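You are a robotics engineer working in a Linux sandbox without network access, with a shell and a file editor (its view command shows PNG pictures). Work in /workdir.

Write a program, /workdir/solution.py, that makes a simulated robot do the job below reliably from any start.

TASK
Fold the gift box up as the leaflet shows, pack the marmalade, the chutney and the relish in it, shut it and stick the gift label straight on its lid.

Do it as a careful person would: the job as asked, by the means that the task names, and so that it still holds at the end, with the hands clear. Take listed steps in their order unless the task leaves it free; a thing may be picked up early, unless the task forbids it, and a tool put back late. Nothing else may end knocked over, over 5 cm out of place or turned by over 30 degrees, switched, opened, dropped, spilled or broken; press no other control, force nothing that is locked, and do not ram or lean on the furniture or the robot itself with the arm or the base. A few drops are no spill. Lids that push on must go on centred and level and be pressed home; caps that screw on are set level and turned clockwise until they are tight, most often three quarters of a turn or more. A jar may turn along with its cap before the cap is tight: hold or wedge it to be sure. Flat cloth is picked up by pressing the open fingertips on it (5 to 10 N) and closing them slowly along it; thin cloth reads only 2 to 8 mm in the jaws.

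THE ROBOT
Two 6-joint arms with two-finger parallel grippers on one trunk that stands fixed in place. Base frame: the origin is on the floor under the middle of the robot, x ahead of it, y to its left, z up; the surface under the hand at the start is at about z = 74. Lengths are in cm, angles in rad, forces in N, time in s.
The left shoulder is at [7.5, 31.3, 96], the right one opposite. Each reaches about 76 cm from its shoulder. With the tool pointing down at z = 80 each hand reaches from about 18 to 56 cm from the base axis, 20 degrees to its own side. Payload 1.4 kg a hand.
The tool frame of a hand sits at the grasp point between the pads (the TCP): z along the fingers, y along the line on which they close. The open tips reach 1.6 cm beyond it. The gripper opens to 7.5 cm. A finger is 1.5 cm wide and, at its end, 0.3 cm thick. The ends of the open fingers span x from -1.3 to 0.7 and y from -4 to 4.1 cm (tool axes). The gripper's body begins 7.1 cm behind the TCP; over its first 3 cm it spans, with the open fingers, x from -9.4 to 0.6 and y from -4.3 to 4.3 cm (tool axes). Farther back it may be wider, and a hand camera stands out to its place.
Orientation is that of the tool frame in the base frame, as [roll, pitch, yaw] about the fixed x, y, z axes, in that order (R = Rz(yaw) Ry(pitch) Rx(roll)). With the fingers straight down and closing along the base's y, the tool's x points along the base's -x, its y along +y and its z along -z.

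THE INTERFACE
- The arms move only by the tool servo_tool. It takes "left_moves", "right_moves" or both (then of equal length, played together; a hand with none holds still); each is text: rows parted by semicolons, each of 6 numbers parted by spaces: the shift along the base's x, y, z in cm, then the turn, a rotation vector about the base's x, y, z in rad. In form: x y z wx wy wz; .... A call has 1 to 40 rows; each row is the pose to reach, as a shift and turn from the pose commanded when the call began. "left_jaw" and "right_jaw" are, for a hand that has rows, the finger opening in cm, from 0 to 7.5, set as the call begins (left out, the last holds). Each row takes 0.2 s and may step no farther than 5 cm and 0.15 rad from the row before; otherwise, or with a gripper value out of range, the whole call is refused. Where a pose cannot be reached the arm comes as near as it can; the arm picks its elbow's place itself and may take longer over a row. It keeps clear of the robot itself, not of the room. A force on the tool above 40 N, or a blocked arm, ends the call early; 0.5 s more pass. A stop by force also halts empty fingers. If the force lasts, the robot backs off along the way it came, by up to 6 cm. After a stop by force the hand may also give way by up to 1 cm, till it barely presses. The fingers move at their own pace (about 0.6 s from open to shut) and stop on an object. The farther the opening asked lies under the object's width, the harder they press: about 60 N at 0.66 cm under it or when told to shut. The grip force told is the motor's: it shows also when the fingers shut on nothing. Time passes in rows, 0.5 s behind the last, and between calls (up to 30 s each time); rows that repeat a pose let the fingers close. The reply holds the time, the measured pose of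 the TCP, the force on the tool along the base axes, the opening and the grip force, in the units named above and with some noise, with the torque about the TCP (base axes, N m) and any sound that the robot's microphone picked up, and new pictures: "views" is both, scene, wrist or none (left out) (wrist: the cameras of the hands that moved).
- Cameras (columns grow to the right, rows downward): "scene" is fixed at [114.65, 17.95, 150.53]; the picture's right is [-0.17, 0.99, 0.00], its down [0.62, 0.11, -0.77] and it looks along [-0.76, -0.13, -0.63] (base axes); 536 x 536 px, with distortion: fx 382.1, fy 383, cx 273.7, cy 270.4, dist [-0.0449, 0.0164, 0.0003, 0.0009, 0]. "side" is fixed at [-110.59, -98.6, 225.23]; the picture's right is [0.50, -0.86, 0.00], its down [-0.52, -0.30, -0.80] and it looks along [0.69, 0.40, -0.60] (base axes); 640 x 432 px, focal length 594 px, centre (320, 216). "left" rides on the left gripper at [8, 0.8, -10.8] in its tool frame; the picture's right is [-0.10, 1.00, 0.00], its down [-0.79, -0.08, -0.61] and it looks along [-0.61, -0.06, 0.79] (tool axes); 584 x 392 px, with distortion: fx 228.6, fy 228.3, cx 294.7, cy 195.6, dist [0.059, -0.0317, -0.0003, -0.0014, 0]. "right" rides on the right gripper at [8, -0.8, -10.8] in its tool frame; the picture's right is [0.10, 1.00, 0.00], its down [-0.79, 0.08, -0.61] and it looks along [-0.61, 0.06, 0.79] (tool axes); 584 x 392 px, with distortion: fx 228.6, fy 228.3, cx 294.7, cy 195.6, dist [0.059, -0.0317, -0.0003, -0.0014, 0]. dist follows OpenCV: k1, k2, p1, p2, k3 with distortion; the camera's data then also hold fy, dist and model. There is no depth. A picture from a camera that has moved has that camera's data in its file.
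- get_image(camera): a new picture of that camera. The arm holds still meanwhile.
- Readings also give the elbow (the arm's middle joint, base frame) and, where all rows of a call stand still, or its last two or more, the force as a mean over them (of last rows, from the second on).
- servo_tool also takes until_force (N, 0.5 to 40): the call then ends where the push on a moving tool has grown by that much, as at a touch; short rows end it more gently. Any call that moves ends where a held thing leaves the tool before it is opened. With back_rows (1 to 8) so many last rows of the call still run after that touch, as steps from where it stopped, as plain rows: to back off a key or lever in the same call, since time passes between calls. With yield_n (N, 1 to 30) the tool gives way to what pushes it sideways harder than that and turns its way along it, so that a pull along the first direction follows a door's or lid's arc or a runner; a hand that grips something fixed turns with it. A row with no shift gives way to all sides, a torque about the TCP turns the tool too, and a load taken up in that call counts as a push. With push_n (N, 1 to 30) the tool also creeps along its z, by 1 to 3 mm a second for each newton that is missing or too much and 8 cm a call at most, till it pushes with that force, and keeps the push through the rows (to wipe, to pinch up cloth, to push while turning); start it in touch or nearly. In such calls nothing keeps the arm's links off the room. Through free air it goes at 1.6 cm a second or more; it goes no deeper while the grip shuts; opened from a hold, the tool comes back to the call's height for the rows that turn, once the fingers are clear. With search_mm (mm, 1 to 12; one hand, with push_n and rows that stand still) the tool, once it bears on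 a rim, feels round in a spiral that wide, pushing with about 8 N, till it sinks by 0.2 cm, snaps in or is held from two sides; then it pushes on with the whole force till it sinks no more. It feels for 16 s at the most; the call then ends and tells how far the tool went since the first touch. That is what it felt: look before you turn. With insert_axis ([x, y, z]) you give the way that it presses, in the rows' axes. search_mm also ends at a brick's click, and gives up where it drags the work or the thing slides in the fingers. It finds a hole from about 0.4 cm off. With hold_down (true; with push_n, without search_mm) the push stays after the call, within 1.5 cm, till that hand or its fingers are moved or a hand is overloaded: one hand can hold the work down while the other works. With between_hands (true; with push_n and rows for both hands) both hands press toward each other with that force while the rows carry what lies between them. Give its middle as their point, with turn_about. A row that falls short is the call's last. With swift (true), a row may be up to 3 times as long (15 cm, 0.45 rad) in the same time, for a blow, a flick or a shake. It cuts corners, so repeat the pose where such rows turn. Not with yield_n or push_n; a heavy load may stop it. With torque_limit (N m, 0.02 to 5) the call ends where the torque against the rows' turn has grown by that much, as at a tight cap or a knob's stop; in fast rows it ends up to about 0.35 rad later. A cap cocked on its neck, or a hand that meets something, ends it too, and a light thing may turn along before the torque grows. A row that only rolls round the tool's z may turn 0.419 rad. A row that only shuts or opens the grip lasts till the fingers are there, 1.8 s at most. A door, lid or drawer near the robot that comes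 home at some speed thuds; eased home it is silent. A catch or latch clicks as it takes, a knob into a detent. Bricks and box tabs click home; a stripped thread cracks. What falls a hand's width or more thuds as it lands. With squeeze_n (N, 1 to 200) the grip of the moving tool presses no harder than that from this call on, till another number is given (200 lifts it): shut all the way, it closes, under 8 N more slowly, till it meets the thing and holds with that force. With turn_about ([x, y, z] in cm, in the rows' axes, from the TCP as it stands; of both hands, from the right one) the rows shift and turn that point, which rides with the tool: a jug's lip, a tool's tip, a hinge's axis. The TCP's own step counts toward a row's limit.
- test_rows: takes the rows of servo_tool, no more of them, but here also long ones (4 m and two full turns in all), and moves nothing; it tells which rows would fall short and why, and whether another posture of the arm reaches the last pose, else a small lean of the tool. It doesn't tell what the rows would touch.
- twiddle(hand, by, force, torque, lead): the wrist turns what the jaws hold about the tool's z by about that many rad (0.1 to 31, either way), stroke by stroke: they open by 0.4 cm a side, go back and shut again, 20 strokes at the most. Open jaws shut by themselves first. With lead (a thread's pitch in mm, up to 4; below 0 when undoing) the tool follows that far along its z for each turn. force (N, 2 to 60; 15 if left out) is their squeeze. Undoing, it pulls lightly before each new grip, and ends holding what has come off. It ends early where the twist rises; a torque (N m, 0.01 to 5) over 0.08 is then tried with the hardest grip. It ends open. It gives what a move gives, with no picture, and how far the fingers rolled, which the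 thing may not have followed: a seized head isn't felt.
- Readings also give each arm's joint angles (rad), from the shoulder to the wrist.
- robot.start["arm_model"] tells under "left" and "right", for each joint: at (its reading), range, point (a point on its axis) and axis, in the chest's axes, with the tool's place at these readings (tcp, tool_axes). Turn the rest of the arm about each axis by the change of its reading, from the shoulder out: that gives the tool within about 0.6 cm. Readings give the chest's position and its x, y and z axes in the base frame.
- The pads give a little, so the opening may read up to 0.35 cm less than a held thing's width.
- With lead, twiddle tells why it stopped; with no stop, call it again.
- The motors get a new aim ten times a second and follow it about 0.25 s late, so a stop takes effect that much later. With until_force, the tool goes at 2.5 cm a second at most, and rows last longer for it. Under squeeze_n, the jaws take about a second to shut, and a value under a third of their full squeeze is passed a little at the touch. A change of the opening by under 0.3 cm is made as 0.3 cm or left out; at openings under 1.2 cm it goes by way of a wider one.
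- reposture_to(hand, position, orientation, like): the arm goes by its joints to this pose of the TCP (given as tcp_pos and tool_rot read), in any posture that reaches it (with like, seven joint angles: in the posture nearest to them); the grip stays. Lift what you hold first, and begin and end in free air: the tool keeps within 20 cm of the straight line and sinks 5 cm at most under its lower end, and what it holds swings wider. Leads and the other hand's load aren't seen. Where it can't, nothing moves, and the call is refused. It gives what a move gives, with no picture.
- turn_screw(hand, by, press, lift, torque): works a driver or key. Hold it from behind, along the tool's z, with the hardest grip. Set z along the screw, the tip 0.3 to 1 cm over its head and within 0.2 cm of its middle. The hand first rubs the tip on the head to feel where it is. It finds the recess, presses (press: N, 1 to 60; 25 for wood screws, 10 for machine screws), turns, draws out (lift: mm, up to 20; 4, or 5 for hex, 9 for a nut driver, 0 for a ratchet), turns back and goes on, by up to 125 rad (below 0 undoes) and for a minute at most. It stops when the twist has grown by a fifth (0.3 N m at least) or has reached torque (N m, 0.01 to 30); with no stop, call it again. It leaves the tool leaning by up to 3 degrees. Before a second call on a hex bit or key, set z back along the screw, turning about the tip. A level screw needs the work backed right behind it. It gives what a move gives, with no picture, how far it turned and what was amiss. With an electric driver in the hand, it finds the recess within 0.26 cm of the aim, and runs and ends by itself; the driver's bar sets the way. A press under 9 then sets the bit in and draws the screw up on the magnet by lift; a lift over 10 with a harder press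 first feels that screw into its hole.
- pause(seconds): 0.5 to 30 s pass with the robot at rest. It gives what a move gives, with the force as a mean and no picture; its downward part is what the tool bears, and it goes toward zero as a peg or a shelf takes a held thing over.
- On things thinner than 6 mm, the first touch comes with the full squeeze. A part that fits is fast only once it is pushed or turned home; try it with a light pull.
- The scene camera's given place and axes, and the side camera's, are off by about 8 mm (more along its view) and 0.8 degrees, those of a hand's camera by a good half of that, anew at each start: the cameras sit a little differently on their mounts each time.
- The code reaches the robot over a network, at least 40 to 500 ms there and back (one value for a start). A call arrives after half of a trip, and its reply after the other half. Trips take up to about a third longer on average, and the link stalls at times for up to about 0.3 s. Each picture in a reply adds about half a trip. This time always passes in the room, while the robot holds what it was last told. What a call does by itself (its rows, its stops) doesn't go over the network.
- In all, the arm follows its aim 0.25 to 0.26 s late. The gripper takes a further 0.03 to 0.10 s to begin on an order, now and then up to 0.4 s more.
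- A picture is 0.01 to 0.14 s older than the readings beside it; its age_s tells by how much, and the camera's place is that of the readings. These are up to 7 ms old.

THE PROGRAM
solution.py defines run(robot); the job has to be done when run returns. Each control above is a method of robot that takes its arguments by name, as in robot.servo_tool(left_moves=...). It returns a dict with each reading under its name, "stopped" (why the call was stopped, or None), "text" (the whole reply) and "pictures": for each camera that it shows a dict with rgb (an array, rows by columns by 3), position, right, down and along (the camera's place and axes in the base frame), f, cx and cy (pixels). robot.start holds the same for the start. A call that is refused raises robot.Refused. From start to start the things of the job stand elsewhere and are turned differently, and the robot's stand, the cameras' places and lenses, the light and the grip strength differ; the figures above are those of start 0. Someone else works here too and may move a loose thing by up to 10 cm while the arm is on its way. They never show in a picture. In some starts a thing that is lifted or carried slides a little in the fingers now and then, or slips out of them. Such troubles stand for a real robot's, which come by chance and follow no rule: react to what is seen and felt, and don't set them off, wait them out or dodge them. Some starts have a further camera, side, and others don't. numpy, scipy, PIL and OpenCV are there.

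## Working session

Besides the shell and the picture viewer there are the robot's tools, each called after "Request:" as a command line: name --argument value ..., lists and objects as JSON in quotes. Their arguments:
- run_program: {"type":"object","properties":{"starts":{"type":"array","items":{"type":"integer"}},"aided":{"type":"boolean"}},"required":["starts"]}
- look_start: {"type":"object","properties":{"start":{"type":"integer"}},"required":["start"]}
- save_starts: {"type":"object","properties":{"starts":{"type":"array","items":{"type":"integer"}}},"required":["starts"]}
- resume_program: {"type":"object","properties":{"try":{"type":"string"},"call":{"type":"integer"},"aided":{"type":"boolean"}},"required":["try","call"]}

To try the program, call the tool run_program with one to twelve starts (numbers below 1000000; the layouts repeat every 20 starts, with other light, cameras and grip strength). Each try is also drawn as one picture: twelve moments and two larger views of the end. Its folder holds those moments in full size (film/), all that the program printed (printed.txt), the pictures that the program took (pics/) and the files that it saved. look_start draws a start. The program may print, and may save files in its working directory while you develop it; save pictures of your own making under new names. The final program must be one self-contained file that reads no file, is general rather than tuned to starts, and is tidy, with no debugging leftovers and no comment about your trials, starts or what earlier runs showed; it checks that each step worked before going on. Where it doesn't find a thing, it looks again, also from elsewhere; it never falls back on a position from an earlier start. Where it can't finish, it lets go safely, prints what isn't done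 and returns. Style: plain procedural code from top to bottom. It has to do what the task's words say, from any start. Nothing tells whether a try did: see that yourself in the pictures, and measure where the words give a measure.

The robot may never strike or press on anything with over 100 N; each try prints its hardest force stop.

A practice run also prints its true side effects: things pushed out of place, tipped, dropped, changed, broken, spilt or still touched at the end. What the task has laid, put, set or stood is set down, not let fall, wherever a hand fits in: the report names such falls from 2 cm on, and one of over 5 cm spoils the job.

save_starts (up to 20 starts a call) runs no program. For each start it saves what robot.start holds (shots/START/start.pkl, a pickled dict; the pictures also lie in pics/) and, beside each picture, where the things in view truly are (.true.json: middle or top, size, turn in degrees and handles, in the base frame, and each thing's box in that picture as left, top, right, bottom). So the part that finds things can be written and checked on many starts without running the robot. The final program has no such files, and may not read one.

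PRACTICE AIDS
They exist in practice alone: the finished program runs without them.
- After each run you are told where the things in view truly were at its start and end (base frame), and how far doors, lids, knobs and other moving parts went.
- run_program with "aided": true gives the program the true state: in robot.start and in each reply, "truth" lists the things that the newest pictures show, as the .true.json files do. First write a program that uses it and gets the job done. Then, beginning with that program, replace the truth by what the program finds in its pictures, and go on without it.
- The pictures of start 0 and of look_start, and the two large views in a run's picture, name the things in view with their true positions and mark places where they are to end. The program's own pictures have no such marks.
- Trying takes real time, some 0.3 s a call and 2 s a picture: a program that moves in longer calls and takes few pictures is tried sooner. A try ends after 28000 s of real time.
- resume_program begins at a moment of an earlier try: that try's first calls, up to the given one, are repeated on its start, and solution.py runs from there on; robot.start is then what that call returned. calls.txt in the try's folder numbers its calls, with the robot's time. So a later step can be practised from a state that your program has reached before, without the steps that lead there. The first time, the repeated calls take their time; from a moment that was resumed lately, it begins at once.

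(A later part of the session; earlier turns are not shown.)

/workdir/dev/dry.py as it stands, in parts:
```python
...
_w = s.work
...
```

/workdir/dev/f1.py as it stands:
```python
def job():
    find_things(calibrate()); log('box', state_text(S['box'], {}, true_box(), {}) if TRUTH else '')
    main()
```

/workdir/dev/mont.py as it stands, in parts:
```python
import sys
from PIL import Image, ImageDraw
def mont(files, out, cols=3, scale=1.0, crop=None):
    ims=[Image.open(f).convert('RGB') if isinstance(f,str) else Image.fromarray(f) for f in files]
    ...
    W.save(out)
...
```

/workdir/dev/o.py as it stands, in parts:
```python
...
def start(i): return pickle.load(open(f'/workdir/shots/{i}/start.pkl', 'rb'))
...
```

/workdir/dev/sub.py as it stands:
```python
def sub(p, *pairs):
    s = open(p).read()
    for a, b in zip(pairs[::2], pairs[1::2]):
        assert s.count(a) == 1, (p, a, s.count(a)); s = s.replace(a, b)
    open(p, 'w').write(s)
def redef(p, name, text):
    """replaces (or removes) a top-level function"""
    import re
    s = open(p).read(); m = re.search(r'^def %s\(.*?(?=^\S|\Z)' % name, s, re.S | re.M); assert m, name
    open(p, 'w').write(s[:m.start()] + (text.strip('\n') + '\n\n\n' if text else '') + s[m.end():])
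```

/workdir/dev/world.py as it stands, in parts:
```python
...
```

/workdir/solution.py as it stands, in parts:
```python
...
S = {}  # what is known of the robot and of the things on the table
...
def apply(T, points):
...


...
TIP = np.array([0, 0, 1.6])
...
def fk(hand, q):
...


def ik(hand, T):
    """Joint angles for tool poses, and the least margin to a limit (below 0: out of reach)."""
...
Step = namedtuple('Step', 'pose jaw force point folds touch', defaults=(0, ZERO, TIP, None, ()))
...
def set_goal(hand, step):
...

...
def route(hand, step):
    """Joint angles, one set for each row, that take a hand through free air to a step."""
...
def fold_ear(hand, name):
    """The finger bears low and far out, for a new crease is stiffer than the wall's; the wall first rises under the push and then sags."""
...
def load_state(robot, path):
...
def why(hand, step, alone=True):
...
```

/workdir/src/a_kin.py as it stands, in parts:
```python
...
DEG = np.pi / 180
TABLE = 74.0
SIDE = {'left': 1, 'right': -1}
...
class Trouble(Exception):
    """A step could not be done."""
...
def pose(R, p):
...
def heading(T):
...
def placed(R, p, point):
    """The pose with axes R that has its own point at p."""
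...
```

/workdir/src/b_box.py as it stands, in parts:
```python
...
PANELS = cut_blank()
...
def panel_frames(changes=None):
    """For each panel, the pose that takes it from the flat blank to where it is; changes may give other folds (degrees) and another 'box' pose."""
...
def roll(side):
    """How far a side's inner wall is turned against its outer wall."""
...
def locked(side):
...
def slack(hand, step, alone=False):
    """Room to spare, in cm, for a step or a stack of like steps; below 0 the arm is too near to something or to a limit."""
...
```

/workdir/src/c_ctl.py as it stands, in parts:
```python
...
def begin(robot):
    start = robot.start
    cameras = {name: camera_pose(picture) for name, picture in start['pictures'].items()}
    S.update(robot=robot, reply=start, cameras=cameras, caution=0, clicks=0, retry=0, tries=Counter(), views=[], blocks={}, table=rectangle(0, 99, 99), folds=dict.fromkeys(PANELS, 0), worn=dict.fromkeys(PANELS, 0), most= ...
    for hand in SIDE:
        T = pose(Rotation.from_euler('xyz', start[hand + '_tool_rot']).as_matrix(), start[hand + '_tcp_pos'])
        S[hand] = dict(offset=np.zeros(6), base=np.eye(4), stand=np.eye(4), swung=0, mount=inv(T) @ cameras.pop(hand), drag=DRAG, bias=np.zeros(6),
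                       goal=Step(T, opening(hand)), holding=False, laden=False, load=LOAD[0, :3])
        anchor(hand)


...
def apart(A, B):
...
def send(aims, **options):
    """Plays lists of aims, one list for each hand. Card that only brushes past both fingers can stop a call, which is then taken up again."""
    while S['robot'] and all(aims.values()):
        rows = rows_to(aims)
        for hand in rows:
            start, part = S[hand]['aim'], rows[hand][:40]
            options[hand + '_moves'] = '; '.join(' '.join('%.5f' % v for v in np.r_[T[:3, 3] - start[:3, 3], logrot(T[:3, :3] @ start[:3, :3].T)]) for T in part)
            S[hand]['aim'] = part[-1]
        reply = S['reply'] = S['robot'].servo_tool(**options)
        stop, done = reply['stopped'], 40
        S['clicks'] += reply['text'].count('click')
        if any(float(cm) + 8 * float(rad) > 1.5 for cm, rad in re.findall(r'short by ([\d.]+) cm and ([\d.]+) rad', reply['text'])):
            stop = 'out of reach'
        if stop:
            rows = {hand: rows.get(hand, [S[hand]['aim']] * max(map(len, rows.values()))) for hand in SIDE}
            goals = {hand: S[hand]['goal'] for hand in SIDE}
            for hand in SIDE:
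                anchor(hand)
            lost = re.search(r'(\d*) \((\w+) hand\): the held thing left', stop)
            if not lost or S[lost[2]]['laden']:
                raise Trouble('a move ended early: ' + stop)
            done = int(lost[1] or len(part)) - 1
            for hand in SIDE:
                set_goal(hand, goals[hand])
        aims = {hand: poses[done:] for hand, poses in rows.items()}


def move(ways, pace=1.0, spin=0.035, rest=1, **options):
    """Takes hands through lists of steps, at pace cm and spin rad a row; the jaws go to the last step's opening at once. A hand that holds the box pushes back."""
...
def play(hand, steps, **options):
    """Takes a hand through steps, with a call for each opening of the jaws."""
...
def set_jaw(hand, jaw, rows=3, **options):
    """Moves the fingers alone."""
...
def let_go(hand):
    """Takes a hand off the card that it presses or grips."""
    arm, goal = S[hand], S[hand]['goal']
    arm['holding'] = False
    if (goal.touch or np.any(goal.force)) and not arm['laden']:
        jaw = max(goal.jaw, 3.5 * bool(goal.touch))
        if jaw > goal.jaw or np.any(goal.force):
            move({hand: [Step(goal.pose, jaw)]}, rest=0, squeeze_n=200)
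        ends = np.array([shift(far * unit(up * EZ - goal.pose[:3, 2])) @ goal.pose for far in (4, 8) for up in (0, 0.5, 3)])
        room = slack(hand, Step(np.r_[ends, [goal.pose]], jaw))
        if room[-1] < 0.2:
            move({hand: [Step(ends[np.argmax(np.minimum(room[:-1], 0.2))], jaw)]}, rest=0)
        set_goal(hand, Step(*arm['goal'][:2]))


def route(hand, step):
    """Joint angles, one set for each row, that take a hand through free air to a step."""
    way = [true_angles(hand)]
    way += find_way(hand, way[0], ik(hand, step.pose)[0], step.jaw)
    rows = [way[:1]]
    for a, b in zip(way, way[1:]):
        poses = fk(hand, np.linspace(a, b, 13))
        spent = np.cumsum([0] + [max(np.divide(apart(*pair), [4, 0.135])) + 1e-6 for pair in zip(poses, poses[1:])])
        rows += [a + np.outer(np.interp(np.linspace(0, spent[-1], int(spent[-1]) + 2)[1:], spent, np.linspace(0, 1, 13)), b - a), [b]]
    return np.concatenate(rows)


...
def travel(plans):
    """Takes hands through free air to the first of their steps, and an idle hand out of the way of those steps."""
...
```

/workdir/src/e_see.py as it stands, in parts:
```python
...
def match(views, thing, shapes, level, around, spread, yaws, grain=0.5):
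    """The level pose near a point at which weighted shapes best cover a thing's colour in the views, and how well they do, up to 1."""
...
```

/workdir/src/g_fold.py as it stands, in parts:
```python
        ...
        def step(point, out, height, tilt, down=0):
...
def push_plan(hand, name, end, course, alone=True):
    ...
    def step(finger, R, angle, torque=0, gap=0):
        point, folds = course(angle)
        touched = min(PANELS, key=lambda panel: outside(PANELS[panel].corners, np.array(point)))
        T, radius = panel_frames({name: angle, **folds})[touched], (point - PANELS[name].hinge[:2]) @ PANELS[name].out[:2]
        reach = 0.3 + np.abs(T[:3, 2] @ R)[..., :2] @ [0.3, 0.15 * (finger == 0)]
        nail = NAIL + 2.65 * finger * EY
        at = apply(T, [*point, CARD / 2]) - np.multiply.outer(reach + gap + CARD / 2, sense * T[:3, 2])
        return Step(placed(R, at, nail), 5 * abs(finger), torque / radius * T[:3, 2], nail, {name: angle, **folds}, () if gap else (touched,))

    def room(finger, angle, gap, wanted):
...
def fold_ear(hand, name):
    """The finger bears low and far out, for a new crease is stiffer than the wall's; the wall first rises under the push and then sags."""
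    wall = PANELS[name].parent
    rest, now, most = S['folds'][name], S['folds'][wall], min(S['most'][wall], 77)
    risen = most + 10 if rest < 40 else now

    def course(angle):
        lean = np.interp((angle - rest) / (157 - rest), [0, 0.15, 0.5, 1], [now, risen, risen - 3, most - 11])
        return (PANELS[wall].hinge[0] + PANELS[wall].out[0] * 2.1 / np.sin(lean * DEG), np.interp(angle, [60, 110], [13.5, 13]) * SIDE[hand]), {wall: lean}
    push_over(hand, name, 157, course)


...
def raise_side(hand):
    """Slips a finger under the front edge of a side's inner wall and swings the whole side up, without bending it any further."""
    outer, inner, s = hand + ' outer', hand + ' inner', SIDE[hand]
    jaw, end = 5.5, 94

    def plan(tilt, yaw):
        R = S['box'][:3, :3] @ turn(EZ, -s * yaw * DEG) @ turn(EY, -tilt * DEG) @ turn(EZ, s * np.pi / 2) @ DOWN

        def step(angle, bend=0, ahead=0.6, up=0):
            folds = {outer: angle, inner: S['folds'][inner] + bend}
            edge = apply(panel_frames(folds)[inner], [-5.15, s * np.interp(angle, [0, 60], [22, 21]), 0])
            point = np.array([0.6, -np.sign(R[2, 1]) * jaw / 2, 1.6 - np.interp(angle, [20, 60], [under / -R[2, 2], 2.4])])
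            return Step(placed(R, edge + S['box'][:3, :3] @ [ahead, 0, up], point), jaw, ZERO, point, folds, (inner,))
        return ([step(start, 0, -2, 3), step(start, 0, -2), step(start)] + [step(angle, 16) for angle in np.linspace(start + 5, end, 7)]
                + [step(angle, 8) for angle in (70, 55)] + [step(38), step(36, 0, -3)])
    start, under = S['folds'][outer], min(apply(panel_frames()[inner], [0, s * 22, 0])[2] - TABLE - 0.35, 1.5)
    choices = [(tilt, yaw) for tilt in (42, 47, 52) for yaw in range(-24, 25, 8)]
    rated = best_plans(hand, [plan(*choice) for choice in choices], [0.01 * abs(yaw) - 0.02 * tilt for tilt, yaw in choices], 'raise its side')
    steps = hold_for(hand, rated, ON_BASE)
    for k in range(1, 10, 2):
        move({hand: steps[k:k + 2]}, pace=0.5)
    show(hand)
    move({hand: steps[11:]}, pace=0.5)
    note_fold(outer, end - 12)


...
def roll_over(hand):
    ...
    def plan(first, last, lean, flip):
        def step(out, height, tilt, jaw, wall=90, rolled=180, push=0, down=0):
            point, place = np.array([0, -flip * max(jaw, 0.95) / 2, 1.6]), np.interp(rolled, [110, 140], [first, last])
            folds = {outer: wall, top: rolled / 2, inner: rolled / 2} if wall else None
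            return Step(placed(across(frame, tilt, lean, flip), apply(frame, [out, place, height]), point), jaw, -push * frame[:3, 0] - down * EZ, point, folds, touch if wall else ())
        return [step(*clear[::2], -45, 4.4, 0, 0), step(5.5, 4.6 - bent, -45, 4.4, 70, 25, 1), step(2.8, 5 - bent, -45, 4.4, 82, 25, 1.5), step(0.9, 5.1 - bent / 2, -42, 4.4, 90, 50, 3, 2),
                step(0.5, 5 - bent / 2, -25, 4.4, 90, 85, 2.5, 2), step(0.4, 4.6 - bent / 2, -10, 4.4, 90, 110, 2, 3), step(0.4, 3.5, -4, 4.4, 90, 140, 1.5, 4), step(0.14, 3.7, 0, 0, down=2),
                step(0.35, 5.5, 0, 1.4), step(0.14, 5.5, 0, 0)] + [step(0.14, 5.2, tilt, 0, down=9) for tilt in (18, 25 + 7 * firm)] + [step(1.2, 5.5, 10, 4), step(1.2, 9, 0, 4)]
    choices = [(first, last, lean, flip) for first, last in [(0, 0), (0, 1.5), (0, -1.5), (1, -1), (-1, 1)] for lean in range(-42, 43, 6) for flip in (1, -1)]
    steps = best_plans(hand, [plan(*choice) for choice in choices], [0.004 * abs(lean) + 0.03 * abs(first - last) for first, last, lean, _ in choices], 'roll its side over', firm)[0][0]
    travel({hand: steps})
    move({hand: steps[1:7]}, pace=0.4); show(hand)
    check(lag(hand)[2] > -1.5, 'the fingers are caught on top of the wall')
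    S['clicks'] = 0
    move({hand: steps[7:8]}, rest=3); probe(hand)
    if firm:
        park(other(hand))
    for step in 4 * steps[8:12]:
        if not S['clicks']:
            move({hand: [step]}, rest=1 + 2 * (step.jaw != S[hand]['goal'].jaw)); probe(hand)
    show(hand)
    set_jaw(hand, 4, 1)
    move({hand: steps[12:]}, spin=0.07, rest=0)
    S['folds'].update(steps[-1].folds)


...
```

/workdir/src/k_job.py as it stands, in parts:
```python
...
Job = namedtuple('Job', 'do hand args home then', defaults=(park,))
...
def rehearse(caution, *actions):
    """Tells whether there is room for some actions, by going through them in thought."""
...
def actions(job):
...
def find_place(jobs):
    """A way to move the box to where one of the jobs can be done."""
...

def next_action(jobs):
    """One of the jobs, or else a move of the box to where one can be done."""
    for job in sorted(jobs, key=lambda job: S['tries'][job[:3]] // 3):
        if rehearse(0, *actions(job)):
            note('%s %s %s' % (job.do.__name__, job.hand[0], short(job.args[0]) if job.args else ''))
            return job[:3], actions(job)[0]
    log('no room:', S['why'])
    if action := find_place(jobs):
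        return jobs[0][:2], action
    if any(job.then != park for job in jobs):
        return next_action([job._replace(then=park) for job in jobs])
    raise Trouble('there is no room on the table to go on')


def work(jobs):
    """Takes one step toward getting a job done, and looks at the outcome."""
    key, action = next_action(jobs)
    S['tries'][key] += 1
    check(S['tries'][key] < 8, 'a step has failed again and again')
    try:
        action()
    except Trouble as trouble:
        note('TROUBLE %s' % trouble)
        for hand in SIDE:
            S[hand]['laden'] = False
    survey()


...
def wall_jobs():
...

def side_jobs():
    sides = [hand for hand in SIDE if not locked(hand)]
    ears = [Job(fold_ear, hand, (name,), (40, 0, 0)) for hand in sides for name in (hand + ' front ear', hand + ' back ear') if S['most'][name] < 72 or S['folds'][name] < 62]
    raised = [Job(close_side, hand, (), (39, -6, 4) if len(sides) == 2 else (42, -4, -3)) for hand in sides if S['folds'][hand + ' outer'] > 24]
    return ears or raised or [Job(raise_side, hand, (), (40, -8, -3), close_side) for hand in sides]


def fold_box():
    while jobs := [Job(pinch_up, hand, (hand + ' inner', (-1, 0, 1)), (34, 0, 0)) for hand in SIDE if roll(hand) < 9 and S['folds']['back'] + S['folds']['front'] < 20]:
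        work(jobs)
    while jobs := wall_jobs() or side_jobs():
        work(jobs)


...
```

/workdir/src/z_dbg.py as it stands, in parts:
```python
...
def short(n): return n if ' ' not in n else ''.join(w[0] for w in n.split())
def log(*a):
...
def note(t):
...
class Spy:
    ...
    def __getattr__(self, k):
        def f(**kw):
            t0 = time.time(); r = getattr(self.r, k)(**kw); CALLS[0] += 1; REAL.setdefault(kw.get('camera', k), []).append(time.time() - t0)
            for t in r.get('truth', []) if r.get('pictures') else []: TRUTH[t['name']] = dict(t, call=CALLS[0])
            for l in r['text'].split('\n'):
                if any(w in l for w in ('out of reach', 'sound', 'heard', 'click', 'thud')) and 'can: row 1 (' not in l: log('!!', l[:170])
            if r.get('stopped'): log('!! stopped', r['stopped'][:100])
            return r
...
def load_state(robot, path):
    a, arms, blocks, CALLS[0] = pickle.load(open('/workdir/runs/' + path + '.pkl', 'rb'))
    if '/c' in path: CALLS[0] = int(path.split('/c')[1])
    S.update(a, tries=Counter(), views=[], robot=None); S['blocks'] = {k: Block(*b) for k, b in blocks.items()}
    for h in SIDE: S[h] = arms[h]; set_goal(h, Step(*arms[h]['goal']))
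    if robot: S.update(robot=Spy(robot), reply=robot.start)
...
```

```bash
cd /workdir && ./lg 107 11 200 | awk '$1>=235 && $1<=375' | grep -v "glance"; grep -n "def locked" -A3 src/*.py; grep -n "clicks" src/*.py | cut -c1-120
```

```text
239 at [3.25 -12.89 2.74] lag [0.35 0.27 0.11] rot [0. -1. -0.] F [3. -1. -4.] gap 0.0 44.6
240 34 1 -29 (-0.2 -0.1 0) back=69(51) rbe=53(-3) tilt 0
242 at [5.39 -6.62 3.19] lag [0.04 0.15 0.06] rot [0. 0. -0.] F [-0. 1. 3.] gap 0.0 44.3
243 34 1 -30 (-0.2 -0.1 0) back=65(51) rbe=18(-3) tilt 0
254 ## > q0.57 34 1 -29 (0.1 -0.0 0) rbe=17(83)
254 ## 517s fold_ear r rbe
254 push 0 r 0.33 (6.8 -13.4 2.3 z-0+6-6 x-8+3+3)
254 hold l 0.27 (0.1 4.5 0.3 z+3-1-8 x-8+2-3)
260 at [2.54 -11.46 3.15] lag [0.31 -0.09 -0.1 ] rot [-1. -0. -1.] F [2. 0. -6.] gap 0.0 44.4
261 34 1 -29 (-0.2 -0.0 0) back=60(54) rbe=25(17) tilt 0
262 at [5.3 -6.76 3.07] lag [0.13 0.29 0.18] rot [0. 0. -0.] F [-2. 2. 3.] gap 0.0 44.2
263 34 1 -29 (-0.2 -0.0 0) back=60(54) rbe=22(17) tilt 0
274 ## > q0.57 34 1 -29 (-0.0 0.0 0) rbe=17(83)
274 ## 558s fold_ear r rbe
274 push 0 r 0.32 (6.9 -13.4 2.4 z-0+6-6 x-8+3+3)
274 hold l 0.66 (0.0 13.0 0.3 z+0-1-9 x+2-9+1)
280 at [2.6 -11.38 3.3 ] lag [0.25 -0.17 -0.25] rot [-1. -0. -1.] F [3. 0. -4.] gap 0.0 44.2
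281 34 1 -29 (-0.2 -0.0 0) rbe=26(17) tilt 0
282 at [5.36 -6.63 3.16] lag [0.08 0.16 0.09] rot [1. 0. 0.] F [-1. 2. 3.] gap 0.0 44.5
283 34 1 -29 (-0.2 -0.0 0) back=60(52) rbe=23(17) tilt 0
294 ## > q0.58 34 1 -29 (0.1 -0.0 0) back=55(52) rbe=18(83)
294 ## 602s fold_ear r rbe
294 push 0 r 0.40 (6.7 -13.4 2.4 z-0+6-6 x-8+3+3)
294 hold l 0.66 (0.0 13.0 0.3 z+0-1-9 x+2-9+1)
300 at [2.58 -11.5 3.07] lag [0.25 -0.02 -0.02] rot [-1. -0. -1.] F [2. 0. -3.] gap 0.0 44.0
301 34 1 -29 (-0.2 0.0 0) rbe=26(18) tilt 0
302 at [5.65 -6.24 3.44] lag [-0.21 -0.23 -0.19] rot [-1. 0. 0.] F [-2. -3. 3.] gap 0.0 44.2
303 34 1 -29 (-0.2 0.0 -0) rbe=26(18) tilt 0
314 ## > q0.58 34 1 -28 (0.1 0.0 0) rbe=18(83)
314 ## 645s fold_ear r rbe
314 push 0 r 0.42 (6.7 -13.4 2.4 z+0+6-6 x-8+3+3)
314 hold l 0.66 (0.0 13.0 0.3 z+0-1-9 x+2-9+1)
320 at [2.74 -11.69 2.69] lag [0.09 0.2 0.36] rot [1. -0. 0.] F [1. -3. -4.] gap 0.0 44.7
321 34 1 -28 (-0.2 -0.0 0) rbe=68(18) tilt 0
322 at [5.47 -6.33 3.27] lag [-0.03 -0.13 -0.02] rot [-0. -0. -0.] F [-3. -3. 3.] gap 0.0 44.5
323 34 1 -28 (-0.2 -0.0 0) rbe=150(18) tilt 0
334 ## > q0.59 34 1 -28 (0.0 0.0 -0) 
334 no room: the right hand has no room to fold the right front ear
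334 ## 686s move [40 0 0] c0.8 n0
340 slide at [-4.52 13.15 0.21] lag [-0.11 0.03 0.12] rot [0. 0. -1.] F [1. 4. 10.] gap 0.0 44.8
340 slide at [14.8 -10.69 0.16] lag [0.25 0.95 0.17] rot [2. -1. -0.] F [-5. -6. 10.] gap 0.0 44.2
348 ## > q0.59 40 -1 -3 (-0.3 -0.7 -3) 
348 ## 713s fold_ear r rfe
348 push 0 r 0.60 (-7.1 -13.4 1.8 z+4+4-7 x+1-8-4)
348 hold l 0.51 (0.0 4.5 0.3 z+1-2-9 x-9+2-1)
349 !! stopped stopped in row 30 (right hand): the force on the tool passed its limit at 62 N (the readings are fro
351 ## 728s TROUBLE a move ended early: stopped in row 30 (right hand): the force on the tool passed its limit at 62 N (the readings are from after the stop); the commanded pose is now the measured on
358 ## > q0.58 40 -1 -3 (-0.0 0.0 -0) 
358 ## 736s fold_ear r rfe
358 push 0 r 0.60 (-7.1 -13.4 1.8 z+4+4-7 x+1-8-4)
358 hold l 0.57 (0.0 4.5 0.3 z+1-2-9 x-9+2-1)
359 !! stopped stopped in row 23 (right hand): the force on the tool passed its limit at 55 N (the readings are fro
361 ## 750s TROUBLE a move ended early: stopped in row 23 (right hand): the force on the tool passed its limit at 55 N (the readings are from after the stop); the commanded pose is now the measured on
368 ## > q0.58 40 -1 -3 (-0.0 0.0 -0) 
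368 ## 757s fold_ear r rfe
368 push 0 r 0.60 (-7.1 -13.4 1.8 z+4+4-7 x+2-8-4)
368 hold l 0.57 (0.0 4.5 0.3 z+1-2-9 x-9+2-1)
374 at [-3.18 -12.37 2.53] lag [0.08 -0.12 -0.04] rot [-0. 0. -0.] F [-5. 0. 2.] gap 0.0 0.0
375 39 -1 -2 (-0.2 0.1 0) front=86(65) rfe=51(-0) tilt 0
src/b_box.py:84:def locked(side):
src/b_box.py-85-    return roll(side) > 140 and S['folds'][side + ' outer'] > 75
src/b_box.py-86-
src/b_box.py-87-
src/c_ctl.py:58:    S.update(robot=robot, reply=start, cameras=cameras, caution=0, clicks=0, retry=0, tries=Counter(), v
src/c_ctl.py:105:        S['clicks'] += reply['text'].count('click')
src/g_fold.py:400:    S['clicks'] = 0
src/g_fold.py:405:        if not S['clicks']:
```

```bash
cd /workdir && cat > dev/e2.py <<'E'
import sys,glob,re,pickle
import numpy as np
for run in sorted(glob.glob('runs/%s_start*'%sys.argv[1])):
    L=open(run+'/log.txt').read().split('\n'); out=[]
    for i,l in enumerate(L):
        m=re.match(r'(\d+) ## \d+s fold_ear \w (\w+)',l)
        if not m: continue
        j=next(k for k in range(i+1,len(L)) if '##' in L[k]); seg=L[i:j]
        ats=[x for x in seg if ' at [' in x]; sh=[x for x in seg if 'tilt' in x]
        if len(sh)<2: continue
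        w='front' if m[2][1]=='f' else 'back'
        p=np.array(re.search(r'at \[([^\]]*)',ats[0])[1].split(),float)
        g=lambda s,n: (re.search(r'\b%s=(-?\d+)'%n,s) or [0,'-'])[1]
        lean=g(sh[0],w); a=''
        if lean!='-': t=np.radians(float(lean)); a='a%.1f'%((abs(p[0])-5.6)*np.cos(t)+p[2]*np.sin(t))
        out.append('%s %s/%s %s>%s/%s'%(m[2],lean,g(sh[0],m[2]),a,g(sh[1],w),g(sh[1],m[2])))
    print(run[14:],' | '.join(out))
E
python3 dev/e2.py 107; sed -n 1,40p src/b_box.py | grep -n "ear"
```

```text
0 lfe -/40 >60/171 | lbe 71/54 a1.8>50/149 | rbe -/49 >26/129 | rbe -/123 >-/156 | rfe -/47 >-/158
1 lfe -/44 >64/158 | lbe -/55 >49/150 | rfe -/51 >-/167 | rbe -/49 >-/162
10 lbe -/33 >51/166 | rfe 84/52 a2.6>-/161 | rbe -/54 >15/128 | rbe 32/125 a4.2>34/142 | lfe 85/42 a2.3>-/160
11 lfe -/51 >64/170 | lbe -/41 >51/162 | rbe 69/53 a1.7>65/18 | rbe 60/25 a1.2>60/22 | rbe -/26 >60/23 | rbe -/26 >-/26 | rbe -/68 >-/150 | rfe 86/51 a2.4>-/164
12 lbe 79/50 a2.3>52/150 | rfe 83/51 a2.5>61/161 | rbe -/54 >-/149 | lfe 82/55 a2.5>-/165
13 lfe -/39 >67/164 | lbe -/55 >55/149 | rbe -/43 >47/152 | rfe 89/46 a2.4>-/166
14 lfe 87/44 a2.6>59/150 | lbe 76/49 a2.1>51/150 | rfe -/50 >63/163 | rbe 68/55 a1.6>-/150
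5 lfe 85/33 a2.3>59/154 | rfe 82/47 a2.4>62/171 | lbe 68/55 a1.4>47/146 | rbe 70/46 a2.0>46/144
6 lbe -/50 >50/151 | rfe 80/51 a2.4>60/158 | rbe 69/58 a1.5>-/150 | lfe -/45 >-/157
7 lfe 83/44 a2.4>58/159 | lbe 64/50 a1.9>44/149 | rfe 82/43 a2.4>-/160 | rbe 67/53 a1.8>44/154
8 lbe 77/50 a2.5>49/150 | rfe 82/49 a2.3>60/159 | rbe -/40 >56/152 | lfe 85/42 a2.5>-/162
9 lfe 82/40 a2.3>59/160 | lbe -/53 >45/160 | rfe -/52 >-/164 | rbe -/51 >-/160
18:    ear = [(6.1, 9.49), (6.1, 14.25), (6.5, 14.67), (10.27, 14.67), (11.78, 12.1), (11.9, 9.49)]
21:        for name, parent, x, corners in [('front ear', 'front', -5.65, [(-x, y) for x, y in ear[::-1]]), ('back ear', 'back', 5.65, ear), ('wing', 'lid', 12.13, wing),
```

```bash
cd /workdir && cat > /tmp/a.py <<'E'
import sys,glob,re
src=open('solution.py').read()
exec(src)
for c in (344,354,364):
    load_state(None,'107_start11/c%d'%c)
    got=[]; start=S['right']['goal']
    _t=travel
    def tr(plans): got.append(plans); raise KeyboardInterrupt
    globals()['travel']=tr
    try: fold_ear('right','right front ear')
    except KeyboardInterrupt: pass
    globals()['travel']=_t
    st=got[0]['right'][0]; q0=ik('right',start.pose)[0]
    set_goal('left',got[0]['left'][0])
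    globals()['true_angles']=lambda h:q0
    R=route('right',st); print(c,len(R))
    for k,q in enumerate(R):
        if k>len(R)-14 and (c==344 or k%3==0): T=fk('right',q); print(k,q.round(2),apply(T,TIP).round(1),why('right',Step(T,0)))
E
OMP_NUM_THREADS=1 python3 /tmp/a.py
```

```text
344 31
18 [ 0.74 -0.24  2.47  0.51  1.46 -0.42] [ 25.5 -12.8  85.9] trunk#63 6.10
19 [ 0.8  -0.3   2.52  0.47  1.52 -0.48] [ 25.3 -12.7  85.9] trunk#13 5.81
20 [ 0.86 -0.36  2.58  0.42  1.58 -0.54] [ 25.2 -12.6  86.1] trunk#13 5.42
21 [ 0.93 -0.42  2.63  0.38  1.64 -0.61] [ 25.  -12.4  86.4] trunk#55 5.01
22 [ 0.99 -0.48  2.69  0.33  1.7  -0.68] [ 24.9 -12.3  86.7] trunk#55 4.61
23 [ 0.99 -0.48  2.69  0.33  1.7  -0.68] [ 24.9 -12.3  86.7] trunk#55 4.61
24 [ 0.94 -0.33  2.74  0.1   1.68 -0.68] [ 26.6 -11.4  84. ] trunk#55 2.66
25 [ 0.88 -0.17  2.8  -0.15  1.65 -0.69] [ 28.1 -11.3  81.2] trunk#55 2.00
26 [ 0.82  0.01  2.86 -0.43  1.62 -0.7 ] [ 29.3 -11.9  78.3] right front ear#25 1.16
27 [ 0.74  0.22  2.94 -0.75  1.58 -0.7 ] [ 30.  -13.3  75.5] right front ear#30 1.04
28 [ 0.74  0.22  2.94 -0.75  1.58 -0.7 ] [ 30.  -13.3  75.5] right front ear#30 1.04
29 [ 0.72  0.27  2.94 -0.79  1.56 -0.85] [ 30.6 -13.7  75.1] right front ear#30 0.70
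30 [ 0.72  0.27  2.94 -0.79  1.56 -0.85] [ 30.6 -13.7  75.1] right front ear#30 0.70
354 23
12 [ 0.85 -0.41  2.58  0.42  1.58 -0.54] [ 25.7 -12.6  87.2] trunk#13 6.32
15 [ 0.99 -0.48  2.69  0.33  1.71 -0.68] [ 24.9 -12.2  86.7] trunk#55 4.63
18 [ 0.82  0.01  2.86 -0.42  1.62 -0.7 ] [ 29.2 -11.8  78.3] right front ear#25 1.19
21 [ 0.72  0.27  2.94 -0.79  1.56 -0.84] [ 30.6 -13.7  75.2] right front ear#30 0.73
364 27
15 [ 0.5  -0.13  2.68  0.02  1.31 -0.38] [ 30.  -14.   81.4] trunk#63 1.64
18 [ 0.66 -0.09  2.79 -0.16  1.47 -0.63] [ 29.2 -13.7  79.3] right front ear#22 1.11
21 [ 0.78 -0.07  2.87 -0.29  1.58 -0.8 ] [ 28.7 -13.5  78.6] right front ear#22 1.69
24 [ 0.74  0.22  2.94 -0.75  1.58 -0.7 ] [ 29.9 -13.3  75.6] right front ear#30 1.07
```

```bash
cd /workdir && for s in 1 12 13 14; do echo "== $s"; ./lg 107 $s 130 | awk '/pinch_up/{p=1} p{print} /> q/{p=0}' | grep -v glance | sed -E 's/^[0-9]+ //; s/## //; s/pinch the [a-z]+( inner)? //' | awk '/pinch_up/{printf "\n"} {printf "%s | ", $0}' | grep -E "$( [ $s = 1 -o $s = 12 ] && echo ' li ' || ([ $s = 13 ] && echo ' ri ' || echo 'front '))" | cut -c1-300; done
```

```text
== 1
126s pinch_up l li | l 0.32 (1.6 20.1 1.3 z+1-1-9 x-9-0-1) | toe [-0.27 0.06 -0.14] | toe [0.19 -0.02 -0.17] | gaps 6.70 5.65 foot 0.02 | > q0.69 34 -12 -15 (0.0 0.3 -0) li=0(13) | 
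161s pinch_up l li | l 0.34 (1.6 20.1 1.3 z+1-1-9 x-9-0-1) | toe [-0.06 0.04 -0.14] | gaps 6.92 5.43 foot -0.23 | > q0.70 34 -12 -15 (0.0 0.1 -0) li=6(13) | 
193s pinch_up l li | l 0.26 (1.0 20.1 1.2 z+0-1-9 x-9-0+0) | toe [-0.14 0.03 -0.14] | gaps 6.86 5.51 foot -0.32 | > q0.70 34 -12 -15 (0.0 0.1 -0) li=7(13) | 
224s pinch_up l li | l 0.29 (0.6 20.1 1.3 z+1-1-9 x-9-0-1) | toe [0.08 0.13 -0.15] | gaps 6.39 5.91 foot 0.18 | > q0.70 34 -12 -15 (-0.0 0.4 -0)  | 
== 12
49s pinch_up l li | l 0.30 (1.0 20.1 1.3 z+0-1-9 x-9-0+0) | toe [-0.12 0.04 -0.21] | gaps 6.91 5.72 foot -0.37 | > q0.74 25 4 -20 (-0.0 0.0 0) li=0(13) | 
79s pinch_up l li | l 0.35 (1.6 20.1 1.3 z+1-1-9 x-9-0-1) | toe [-0.11 0.11 -0.25] | gaps 6.90 5.75 foot -0.20 | > q0.73 25 4 -20 (-0.0 -0.0 0) li=3(13) | 
106s pinch_up l li | l 0.28 (1.0 20.1 1.2 z+0-1-9 x-9-0+0) | toe [-0.15 -0.07 -0.17] | gaps 7.03 6.61 foot -0.41 | > q0.74 25 4 -20 (-0.0 0.1 -0)  | 
== 13
107s pinch_up r ri | r 0.28 (-1.6 -20.1 1.3 z-2+1-9 x-9-0+2) | toe [0.09 0.07 0. ] | gaps 6.82 5.63 foot 0.01 | > q0.66 34 -12 -20 (0.0 -0.2 0) ri=-0(13) | 
146s pinch_up r ri | r 0.31 (-1.6 -20.1 1.4 z-2+1-9 x-9-0+2) | toe [0.04 -0.08 -0.05] | gaps 7.10 5.44 foot -0.26 | > q0.66 34 -12 -20 (0.0 -0.3 0) ri=0(13) | 
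185s pinch_up r ri | r 0.36 (-1.6 -20.1 1.4 z-2+1-9 x-9-0+2) | toe [-0.01 0.17 -0.11] | gaps 7.04 5.60 foot -0.26 | > q0.66 34 -12 -20 (-0.0 -0.2 0) ri=0(13) | 
224s pinch_up r ri | r 0.41 (-1.6 -20.1 1.5 z-3+1-9 x-9-0+3) | toe [-0.01 0.19 -0.12] | gaps 7.14 5.70 foot -0.37 | > q0.66 34 -12 -20 (0.0 -0.2 0) ri=0(13) | 
263s pinch_up r ri | r 0.40 (-1.6 -20.1 1.5 z-3+1-9 x-9-0+3) | toe [0.1 0.22 -0.09] | gaps 6.62 5.86 foot -0.04 | > q0.65 34 -12 -20 (-0.0 -0.1 -0)  | 
== 14
221s pinch_up r front | r 0.07 (-8.9 -5.5 1.6 z+1+4-8 x-0+8+4) | toe [-0.06 0.18 -0.07] | gaps 6.92 5.98 foot -0.20 | > q0.66 31 -10 19 (-0.1 -0.0 -0) front=-0(13) ri=8(12) | 
250s pinch_up r front | r 0.02 (-8.9 -5.5 1.6 z+1+4-8 x-0+8+4) | toe [0.09 0.23 -0.1 ] | gaps 6.52 5.76 foot 0.25 | > q0.66 31 -10 19 (-0.2 -0.0 -0) front=-0(13) | 
277s pinch_up r front | r -0.12 (-8.9 -5.5 1.6 z+1+4-8 x-0+8+4) | toe [0.01 0.24 -0.1 ] | gaps 6.88 5.78 foot -0.31 | > q0.66 30 -10 19 (-0.1 -0.1 -0) front=0(13) | 
367s pinch_up r front | r -0.23 (-8.9 -5.5 1.6 z+1+4-8 x-0+8+4) | toe [-0.03 0.22 -0.09] | gaps 6.88 5.76 foot -0.25 | > q0.58 30 -10 19 (-0.1 -0.0 -0) front=0(13) | 
395s pinch_up r front | r -0.36 (-8.9 -5.5 1.6 z+1+4-8 x-0+8+4) | toe [0.13 0.1 -0.13] | gaps 6.70 5.91 foot 0.01 | > q0.57 30 -10 19 (-0.1 -0.0 -0) front=0(13) | 
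448s pinch_up l front | l 0.40 (-8.9 -6.5 1.5 z+1-4-8 x+0+8-4) | toe [0.18 -0.32 -0.38] | gaps 6.77 5.98 foot 0.32 | > q0.60 36 -9 9 (0.4 0.3 0) front=5(13) | 
486s pinch_up l front | l 0.40 (-8.9 -6.5 1.5 z+1-4-8 x+0+8-4) | toe [-0.02 -0.38 -0.4 ] | gaps 6.92 6.07 foot 0.14 | > q0.58 36 -8 9 (0.3 0.2 0)  | 
```

```bash
cd /workdir && cat > /tmp/e.py <<'E'
exec(open('dev/sub.py').read())
sub('src/c_ctl.py', "if room[-1] < 0.2:", "if min(room[-1], slack(hand, Step(goal.pose))) < 0.2:",
 "caution=0, clicks=0, retry=0", "caution=0, retry=0",
 "holding=False, laden=False,", "holding=False, laden=False, clicked=False,",
 """    while S['robot'] and all(aims.values()):
        rows""", """    actor = S[next(iter(aims))]
    while S['robot'] and all(aims.values()):
        rows""",
 "S['clicks'] += reply['text'].count('click')", "actor['clicked'] |= 'click' in reply['text']",
 "spent = np.cumsum([0] + [max(np.divide(apart(*pair), [4, 0.135])) + 1e-6 for pair in zip(poses, poses[1:])])",
 "paces = np.interp(apply(poses, TIP)[1:, 2] - TABLE, [1.5, 5], [1.5, 4])\n        spent = np.cumsum([0] + [max(np.divide(apart(*pair), [pace, 0.135])) + 1e-6 for pace, *pair in zip(paces, poses, poses[1:])])")
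sub('src/b_box.py', "return roll(side) > 140 and S['folds'][side + ' outer'] > 75", "return S[side]['clicked'] and S['folds'][side + ' outer'] > 75")
sub('src/g_fold.py', "    S['clicks'] = 0\n    move({hand: steps[7:8]}", "    move({hand: steps[7:8]}",
 "    travel({hand: steps})\n    move({hand: steps[1:7]}", "    S[hand]['clicked'] = False\n    travel({hand: steps})\n    move({hand: steps[1:7]}",
 "if not S['clicks']:", "if not S[hand]['clicked']:",
 """    set_jaw(hand, 4, 1)
    move({hand: steps[12:]}, spin=0.07, rest=0)
    S['folds'].update(steps[-1].folds)""", """    play(hand, steps[12:], spin=0.05, rest=0)
    S[hand]['clicked'] |= S['folds'][outer] > 80 or not S['robot']
    S['folds'].update(steps[-1].folds)""",
 "[step(1.2, 5.5, 10, 4), step(1.2, 9, 0, 4)]", "[step(0.6, 5.5, 4, 2), step(1.2, 6, 0, 4), step(1.2, 9, 0, 4)]",
 """    rest, now, most = S['folds'][name], S['folds'][wall], min(S['most'][wall], 77)
    risen = most + 10 if rest < 40 else now
""", """    rest, now = S['folds'][name], S['folds'][wall]
    rise = np.interp(rest, [0, 20, 40], [np.clip(87 - now, 0, 20), 6, 0])
""",
 """        lean = np.interp((angle - rest) / (157 - rest), [0, 0.15, 0.5, 1], [now, risen, risen - 3, most - 11])
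        return (PANELS[wall].hinge[0] + PANELS[wall].out[0] * 2.1 / np.sin(lean * DEG),""", """        lean = now + np.interp((angle - rest) / (157 - rest), [0, 0.15, 0.5, 1], [0, rise, 0.8 * rise, -1])
        return (PANELS[wall].hinge[0] + PANELS[wall].out[0] * np.interp(angle, [0, 60], [2.25, 2.5]),""",
 "        return Step(placed(R, at, nail), 5 * abs(finger)", "        return Step(placed(R, np.maximum(at, [-np.inf, -np.inf, TABLE + 1.4]), nail), 5 * abs(finger)",
 "min(apply(panel_frames()[inner], [0, s * 22, 0])[2] - TABLE - 0.35, 1.5)", "np.clip(apply(panel_frames()[inner], [0, s * 22, 0])[2] - TABLE - 0.6 - 0.15 * (S['retry'] % 2), 0.25, 1.5)")
sub('src/k_job.py', "S['tries'][key] < 8", "S['tries'][key] < 10")
sub('src/z_dbg.py', "if r.get('stopped'): log('!! stopped', r['stopped'][:100])", "if r.get('stopped') and 'held thing' not in r['stopped']: log('!! stopped', r['stopped'][8:75], *[np.array(r[h + '_joint angles']) for h in SIDE if h in r['stopped']])",
 "for h in SIDE: S[h] = arms[h];", "for h in SIDE: S[h] = dict({'clicked': S['folds'][h + ' outer'] > 75}, **arms[h]);")
E
python3 /tmp/e.py && ./mk dev/f1.py && grep -n "'most'" src/*.py | cut -c1-150; for s in 0 1 6 7 8 10; do ./lg 107 $s | grep -A12 "fold_ear" | grep "> q" | grep -o "\(front\|back\)=[0-9]*([0-9]*)" | tr '\n' ' '; echo; done; ./dr "0 1" "10 11"
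```

```text
src/f_track.py:185:        S.update(seen=card_state(), views=views, most={name: max(S['most'][name], S['folds'][name]) for name in NAMES})
src/k_job.py:109:    elif S['most']['front'] < 62:
src/k_job.py:115:    elif S['most']['back'] < 52:
src/k_job.py:122:    ears = [Job(fold_ear, hand, (name,), (40, 0, 0)) for hand in sides for name in (hand + ' front ear', hand + ' back ear') if S['mo
front=60(74) back=51(67) back=41(51) 
front=62(78) back=49(67) 
back=48(68) front=61(73) back=52(48) 
front=57(72) back=48(60) 
back=49(68) front=60(73) back=54(49) 
front=59(75) back=51(66) back=26(52) 
0 OK 26s raisl;mn0;sweep.l;l;l;r;r;raisl;closl;raisr;closr;
1 OK 41s mn0;sweep.r;mn0;raisl;r;r;mn0;l;l;mn5;raisr;closr;mn4;raisl;closl;mn1;
10 OK 29s sweep.l;raisl;l;l;r;r;mn0;raisl;closl;raisr;closr;
11 OK 32s sweep.l;mn0;raisr;l;l;r;mn0;r;raisr;closr;mn0;raisl;closl;
```

```bash
cd /workdir && cat > /tmp/e.py <<'E'
exec(open('dev/sub.py').read())
sub('src/g_fold.py', """    rest, now = S['folds'][name], S['folds'][wall]
    rise = np.interp(rest, [0, 20, 40], [np.clip(87 - now, 0, 20), 6, 0])
""", """    rest, now, most = S['folds'][name], S['folds'][wall], min(S['most'][wall], 77)
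    risen = np.interp(rest, [0, 20, 40], [0.7 * most + 0.3 * now + 9, now + 6, now])
""", "lean = now + np.interp((angle - rest) / (157 - rest), [0, 0.15, 0.5, 1], [0, rise, 0.8 * rise, -1])",
"lean = np.interp((angle - rest) / (157 - rest), [0, 0.15, 0.5, 1], [now, risen, risen - 3, min(now, most - 15)])")
E
python3 /tmp/e.py && ./mk dev/f1.py && ./dr "0 2 3 4" "11 12 15 16"; ./mk dev/f1.py
```

```text
0 OK 27s raisl;mn0;sweep.l;l;l;r;r;raisl;closl;raisr;closr;
2 OK 55s mn7;mn3;sweep.l;raisr;l;mn0;l;r;r;mn10;raisl;closl;mn0;raisr;closr;mn0;
3 OK 30s raisr;mn0;sweep.l;l;l;r;r;raisr;closr;mn4;raisl;closl;mn0;
4 OK 32s mn0;raisr;mn0;sweep.l;l;l;r;r;mc0.1 n6;raisl;closl;mn0;raisr;closr;
11 OK 35s sweep.l;mn0;raisr;l;l;r;mn0;r;raisr;closr;mn0;raisl;closl;
12 OK 33s mn0;raisr;mn0;sweep.l;l;l;r;mn0;r;raisl;closl;raisr;closr;
15 FAIL  / the left hand has no room to hold the walls up 44s mn0;raisr;mn0;sweep.r;l;l;r;r;raise.r
16 OK 46s mn2;sweep.l;raisr;l;l;r;r;mn9;mc0.1 n0;raisl;closl;mn0;raisr;closr;
```

```bash
cd /workdir && cat dev/map.py | head -30; cat dr; cat dev/dry.py | head -50
```

```text
# python3 dev/map.py state 'job expr' [free]: which purpose fails where
import sys; sys.path.insert(0, '/workdir')
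exec(open('dev/o.py').read())
load_state(None, sys.argv[1]); codes = {}
if len(sys.argv) > 3:
    for k in S['blocks']:
        if k not in JARS or not packed(k): S['blocks'][k] = S['blocks'][k]._replace(pose=shift([200, 0, 0]))
job = eval('lambda: ' + sys.argv[2]); ys = range(-18, 19, 6); yaws = (-24, -12, 0, 12, 24, 36)
print('  ', *['yaw%-4d' % a for a in yaws], ' y', *ys)
for x in (30, 34, 38, 42, 46):
    row = ''
    for a in yaws:
        for y in ys:
            T = on_table(x, y, a * DEG)
            row += '#' if box_room(T[None])[0] < 1.5 else '.' if rehearse(0.1, partial(note_box, T), survey, job) else codes.setdefault(S['why'], chr(97 + len(codes)))
        row += ' '
    print(x, row)
print(*['%s=%s;' % (v, k.replace('hand has no room to ', '')[4:]) for k, v in codes.items()])
#!/bin/bash
cd /workdir; export OMP_NUM_THREADS=1; timeout 570 python3 dev/dry.py $1 > /tmp/a 2>&1 & timeout 570 python3 dev/dry.py $2 > /tmp/b 2>&1; wait; cat /tmp/a /tmp/b | sed -E 's/ \[[-0-9 ]+\] /m/g; s/[pj]\.[lr];//g; s/_[a-z]*\././g; s/there is no room on the table to go on//; s/e\.([lr]);/\1;/g; s/shut.*//' | cut -c1-200
# kinematic dry run of the whole job on layouts
import sys; sys.path.insert(0, '/workdir')
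exec(open('dev/o.py').read()); exec(open('dev/world.py').read())
import time
def setup(i):
    vs = start_views(i); B, blocks, L = world(i); S['box'] = B
    find_things([v._replace(pose=B @ g[0]) for v in vs for g in [sight_blank(v)] if g]); S['robot'] = None; S.pop('stuck', 0); NOTES.clear(); survey()
_w = s.work
def w(jobs):
    _w(jobs)
    for n in NAMES[1:]: S['folds'][n] = np.float64(S['folds'][n])
    for n in PANELS: S['most'][n] = max(S['most'][n], S['folds'][n])
    if not any(map(locked, SIDE)):
        for n, a in (('front', 63), ('back', 52)):
            if S['folds'][n] > a: S['folds'][n] = (S['folds'][n] + a) / 2
    if len(NOTES) > 45: raise Trouble('loop')
s.work = w
if __name__ == '__main__':
  for i in map(int, sys.argv[1:]):
    setup(i); t = time.time(); e = 'OK'
    try: main()
    except Trouble as x: e = 'FAIL %s / %s' % (x, S['why']); save_state('runs/dry%d' % i)
    print(i, e, '%.0fs' % (time.time() - t), ';'.join(' '.join(n.split())[4:].replace('c0.8 ', '') if n[:4] == 'move' else n if n[0] == 'T' else n.split()[0][:7].replace('pinch_u', 'p').replace('fold_ea', 'e').replace('pack_ja', 'j') + '.' + n.split()[1] for n in NOTES), flush=True)
```

View /workdir/shots/15/pics/000_scene.png

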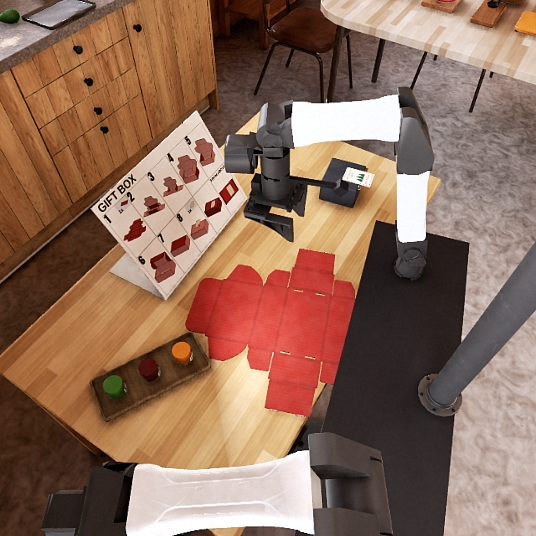

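```bash
cd /workdir && export OMP_NUM_THREADS=1; python3 dev/map.py dry15 "close_side('right')" > /tmp/m1 & python3 dev/map.py dry15 "(S['folds'].update({'right outer':0,'left outer':39}), close_side('left'))" > /tmp/m2; wait; cat /tmp/m1 /tmp/m2; cat > /tmp/a.py <<'E'
exec(open('dev/o.py').read())
load_state(None,'dry15'); print({short(k):round(v) for k,v in S['folds'].items()}, S['box'][:2,3], heading(S['box'])/DEG)
for k,b in S['blocks'].items(): print(k,b.pose[:3,3],round(heading(b.pose)/DEG),b.low,b.high)
E
PYTHONPATH=$PYTHONPATH:. python3 /tmp/a.py
```

```text
   yaw-24  yaw-12  yaw0    yaw12   yaw24   yaw36    y -18 -12 -6 0 6 12 18
30 ####### aabbbaa aaabaaa aaaaaaa ####### ####### 
34 ####baa ##bbbaa aaabbaa aaaac#a aaaaa#a aaaa##a 
38 #####aa ######a ######a aa##### aaa#### aaa#### 
42 ####### ####### ####### ####### aa##### aa##### 
46 ####### ####### ####### ####### ####### ####### 
a=left hold the walls up; b=right take the front wall; c=right roll its side over;
   yaw-24  yaw-12  yaw0    yaw12   yaw24   yaw36    y -18 -12 -6 0 6 12 18
30 ####### aaabbbb aaaabbb aaaaabb ####### ####### 
34 ####bbb ##.bbbb aaaabbb aaaaa#b aaacc#c aacc##c 
38 #####bb ######b ######b cc##### ccc#### aac#### 
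42 ####### ####### ####### ####### cc##### ac##### 
46 ####### ####### ####### ####### ####### ####### 
a=left take the front wall; b=right hold the walls up; c=left roll its side over;
{'base': 0, 'front': 63, 'back': 52, 'lid': 8, 'tuck': -16, 'lfe': 83, 'lbe': 83, 'lw': 0, 'lo': 0, 'lt': 0, 'li': 13, 'rfe': 83, 'rbe': 83, 'rw': 0, 'ro': 39, 'rt': 0, 'ri': 13} [36. -3.] 8.0
leaflet [ 59.6 -29.8  74. ] -11 [-0.5, -22, 0] [16, 22, 32]
tray [56.  10.  74.8] 48 [-13.5, -6, -1] [13.5, 6, 0.5]
feeder [ 25.  -63.5  81.5] 0 [-1.2, -6, -7.5] [9.8, 6, -0.4]
marmalade [51.5  4.  78.8] 0 [-2, -2, -4.2] [2, 2, 0]
chutney [56.8 10.2 78.8] 0 [-2, -2, -4.2] [2, 2, 0]
relish [62.1 16.2 78.8] 0 [-2, -2, -4.2] [2, 2, 0]
```

```bash
cd /workdir && cat > /tmp/e.py <<'E'
exec(open('dev/sub.py').read())
redef('src/k_job.py', 'next_action', '''def next_action(ranks):
    """One of the jobs, or else a move of the box to where one can be done; a later rank of jobs is a last resort."""
    for jobs in filter(None, ranks):
        for job in sorted(jobs, key=lambda job: S['tries'][job[:3]] // 3):
            if rehearse(0, *actions(job)):
                note('%s %s %s' % (job.do.__name__, job.hand[0], short(job.args[0]) if job.args else ''))
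                return job[:3], actions(job)[0]
        log('no room:', S['why'])
        if action := find_place(jobs):
            return jobs[0][:2], action
    raise Trouble('there is no room on the table to go on')
''')
sub('src/k_job.py', "def work(jobs):", "def work(*ranks):", "key, action = next_action(jobs)", "key, action = next_action(ranks)")
redef('src/k_job.py', 'side_jobs', '''def ear_jobs():
    ears = [(hand, hand + ear) for hand in SIDE if not locked(hand) for ear in (' front ear', ' back ear')]
    return [Job(fold_ear, hand, (name,), (40, 0, 0)) for hand, name in ears if S['most'][name] < 72 or S['folds'][name] < 62]


def side_jobs():
    sides = [hand for hand in SIDE if not locked(hand)]
    raised = [Job(close_side, hand, (), (39, -6, 4) if len(sides) == 2 else (42, -4, -3)) for hand in sides if S['folds'][hand + ' outer'] > 24]
    return [raised] + [[Job(raise_side, hand, (), (41, -8, -3), then) for hand in sides if S['folds'][hand + ' outer'] <= 24] for then in (close_side, park)]
''')
sub('src/k_job.py', """    while jobs := wall_jobs() or side_jobs():
        work(jobs)""", """    while not all(map(locked, SIDE)):
        if jobs := wall_jobs() or ear_jobs():
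            work(jobs)
        else:
            work(*side_jobs())""")
sub('dev/dry.py', "def w(jobs):\n    _w(jobs)", "def w(*jobs):\n    _w(*jobs)")
E
python3 /tmp/e.py && ./mk dev/f1.py && ./dr "15" "17 18 19"; python3 dev/map.py dry15 "(S['folds'].update({'right outer':39,'left outer':39}), close_side('left'))"
```

```text
15 FAIL  / the left hand has no room to hold the walls up 66s mn0;raisr;mn0;sweep.r;l;l;r;r;raisr;mn3;raise.l
17 OK 33s sweep.l;mn0;raisr;l;l;r;mn0;r;mn2;raisl;closl;raisr;closr;mn0;
18 OK 56s sweep.l;mn0;raisr;l;l;r;r;mn6;raisl;mn4;closl;mn1;raisr;closr;
19 OK 26s mn0;raisl;mn0;sweep.l;l;l;r;r;raisl;closl;mn0;raisr;closr;
   yaw-24  yaw-12  yaw0    yaw12   yaw24   yaw36    y -18 -12 -6 0 6 12 18
30 ####### aaaaaaa aaaaaaa aaaaaaa ####### ####### 
34 aaa#aaa aaaaaaa aaaaaaa aaaaa#a aaaaa#a aaaa##a 
38 aa###aa aa####a aa####a aa##### aaa#### aaa#### 
42 a###### a###### a###### aa##### aa##### aa##### 
46 a###### a###### a###### a###### ####### ####### 
a=right hold the walls up;
```

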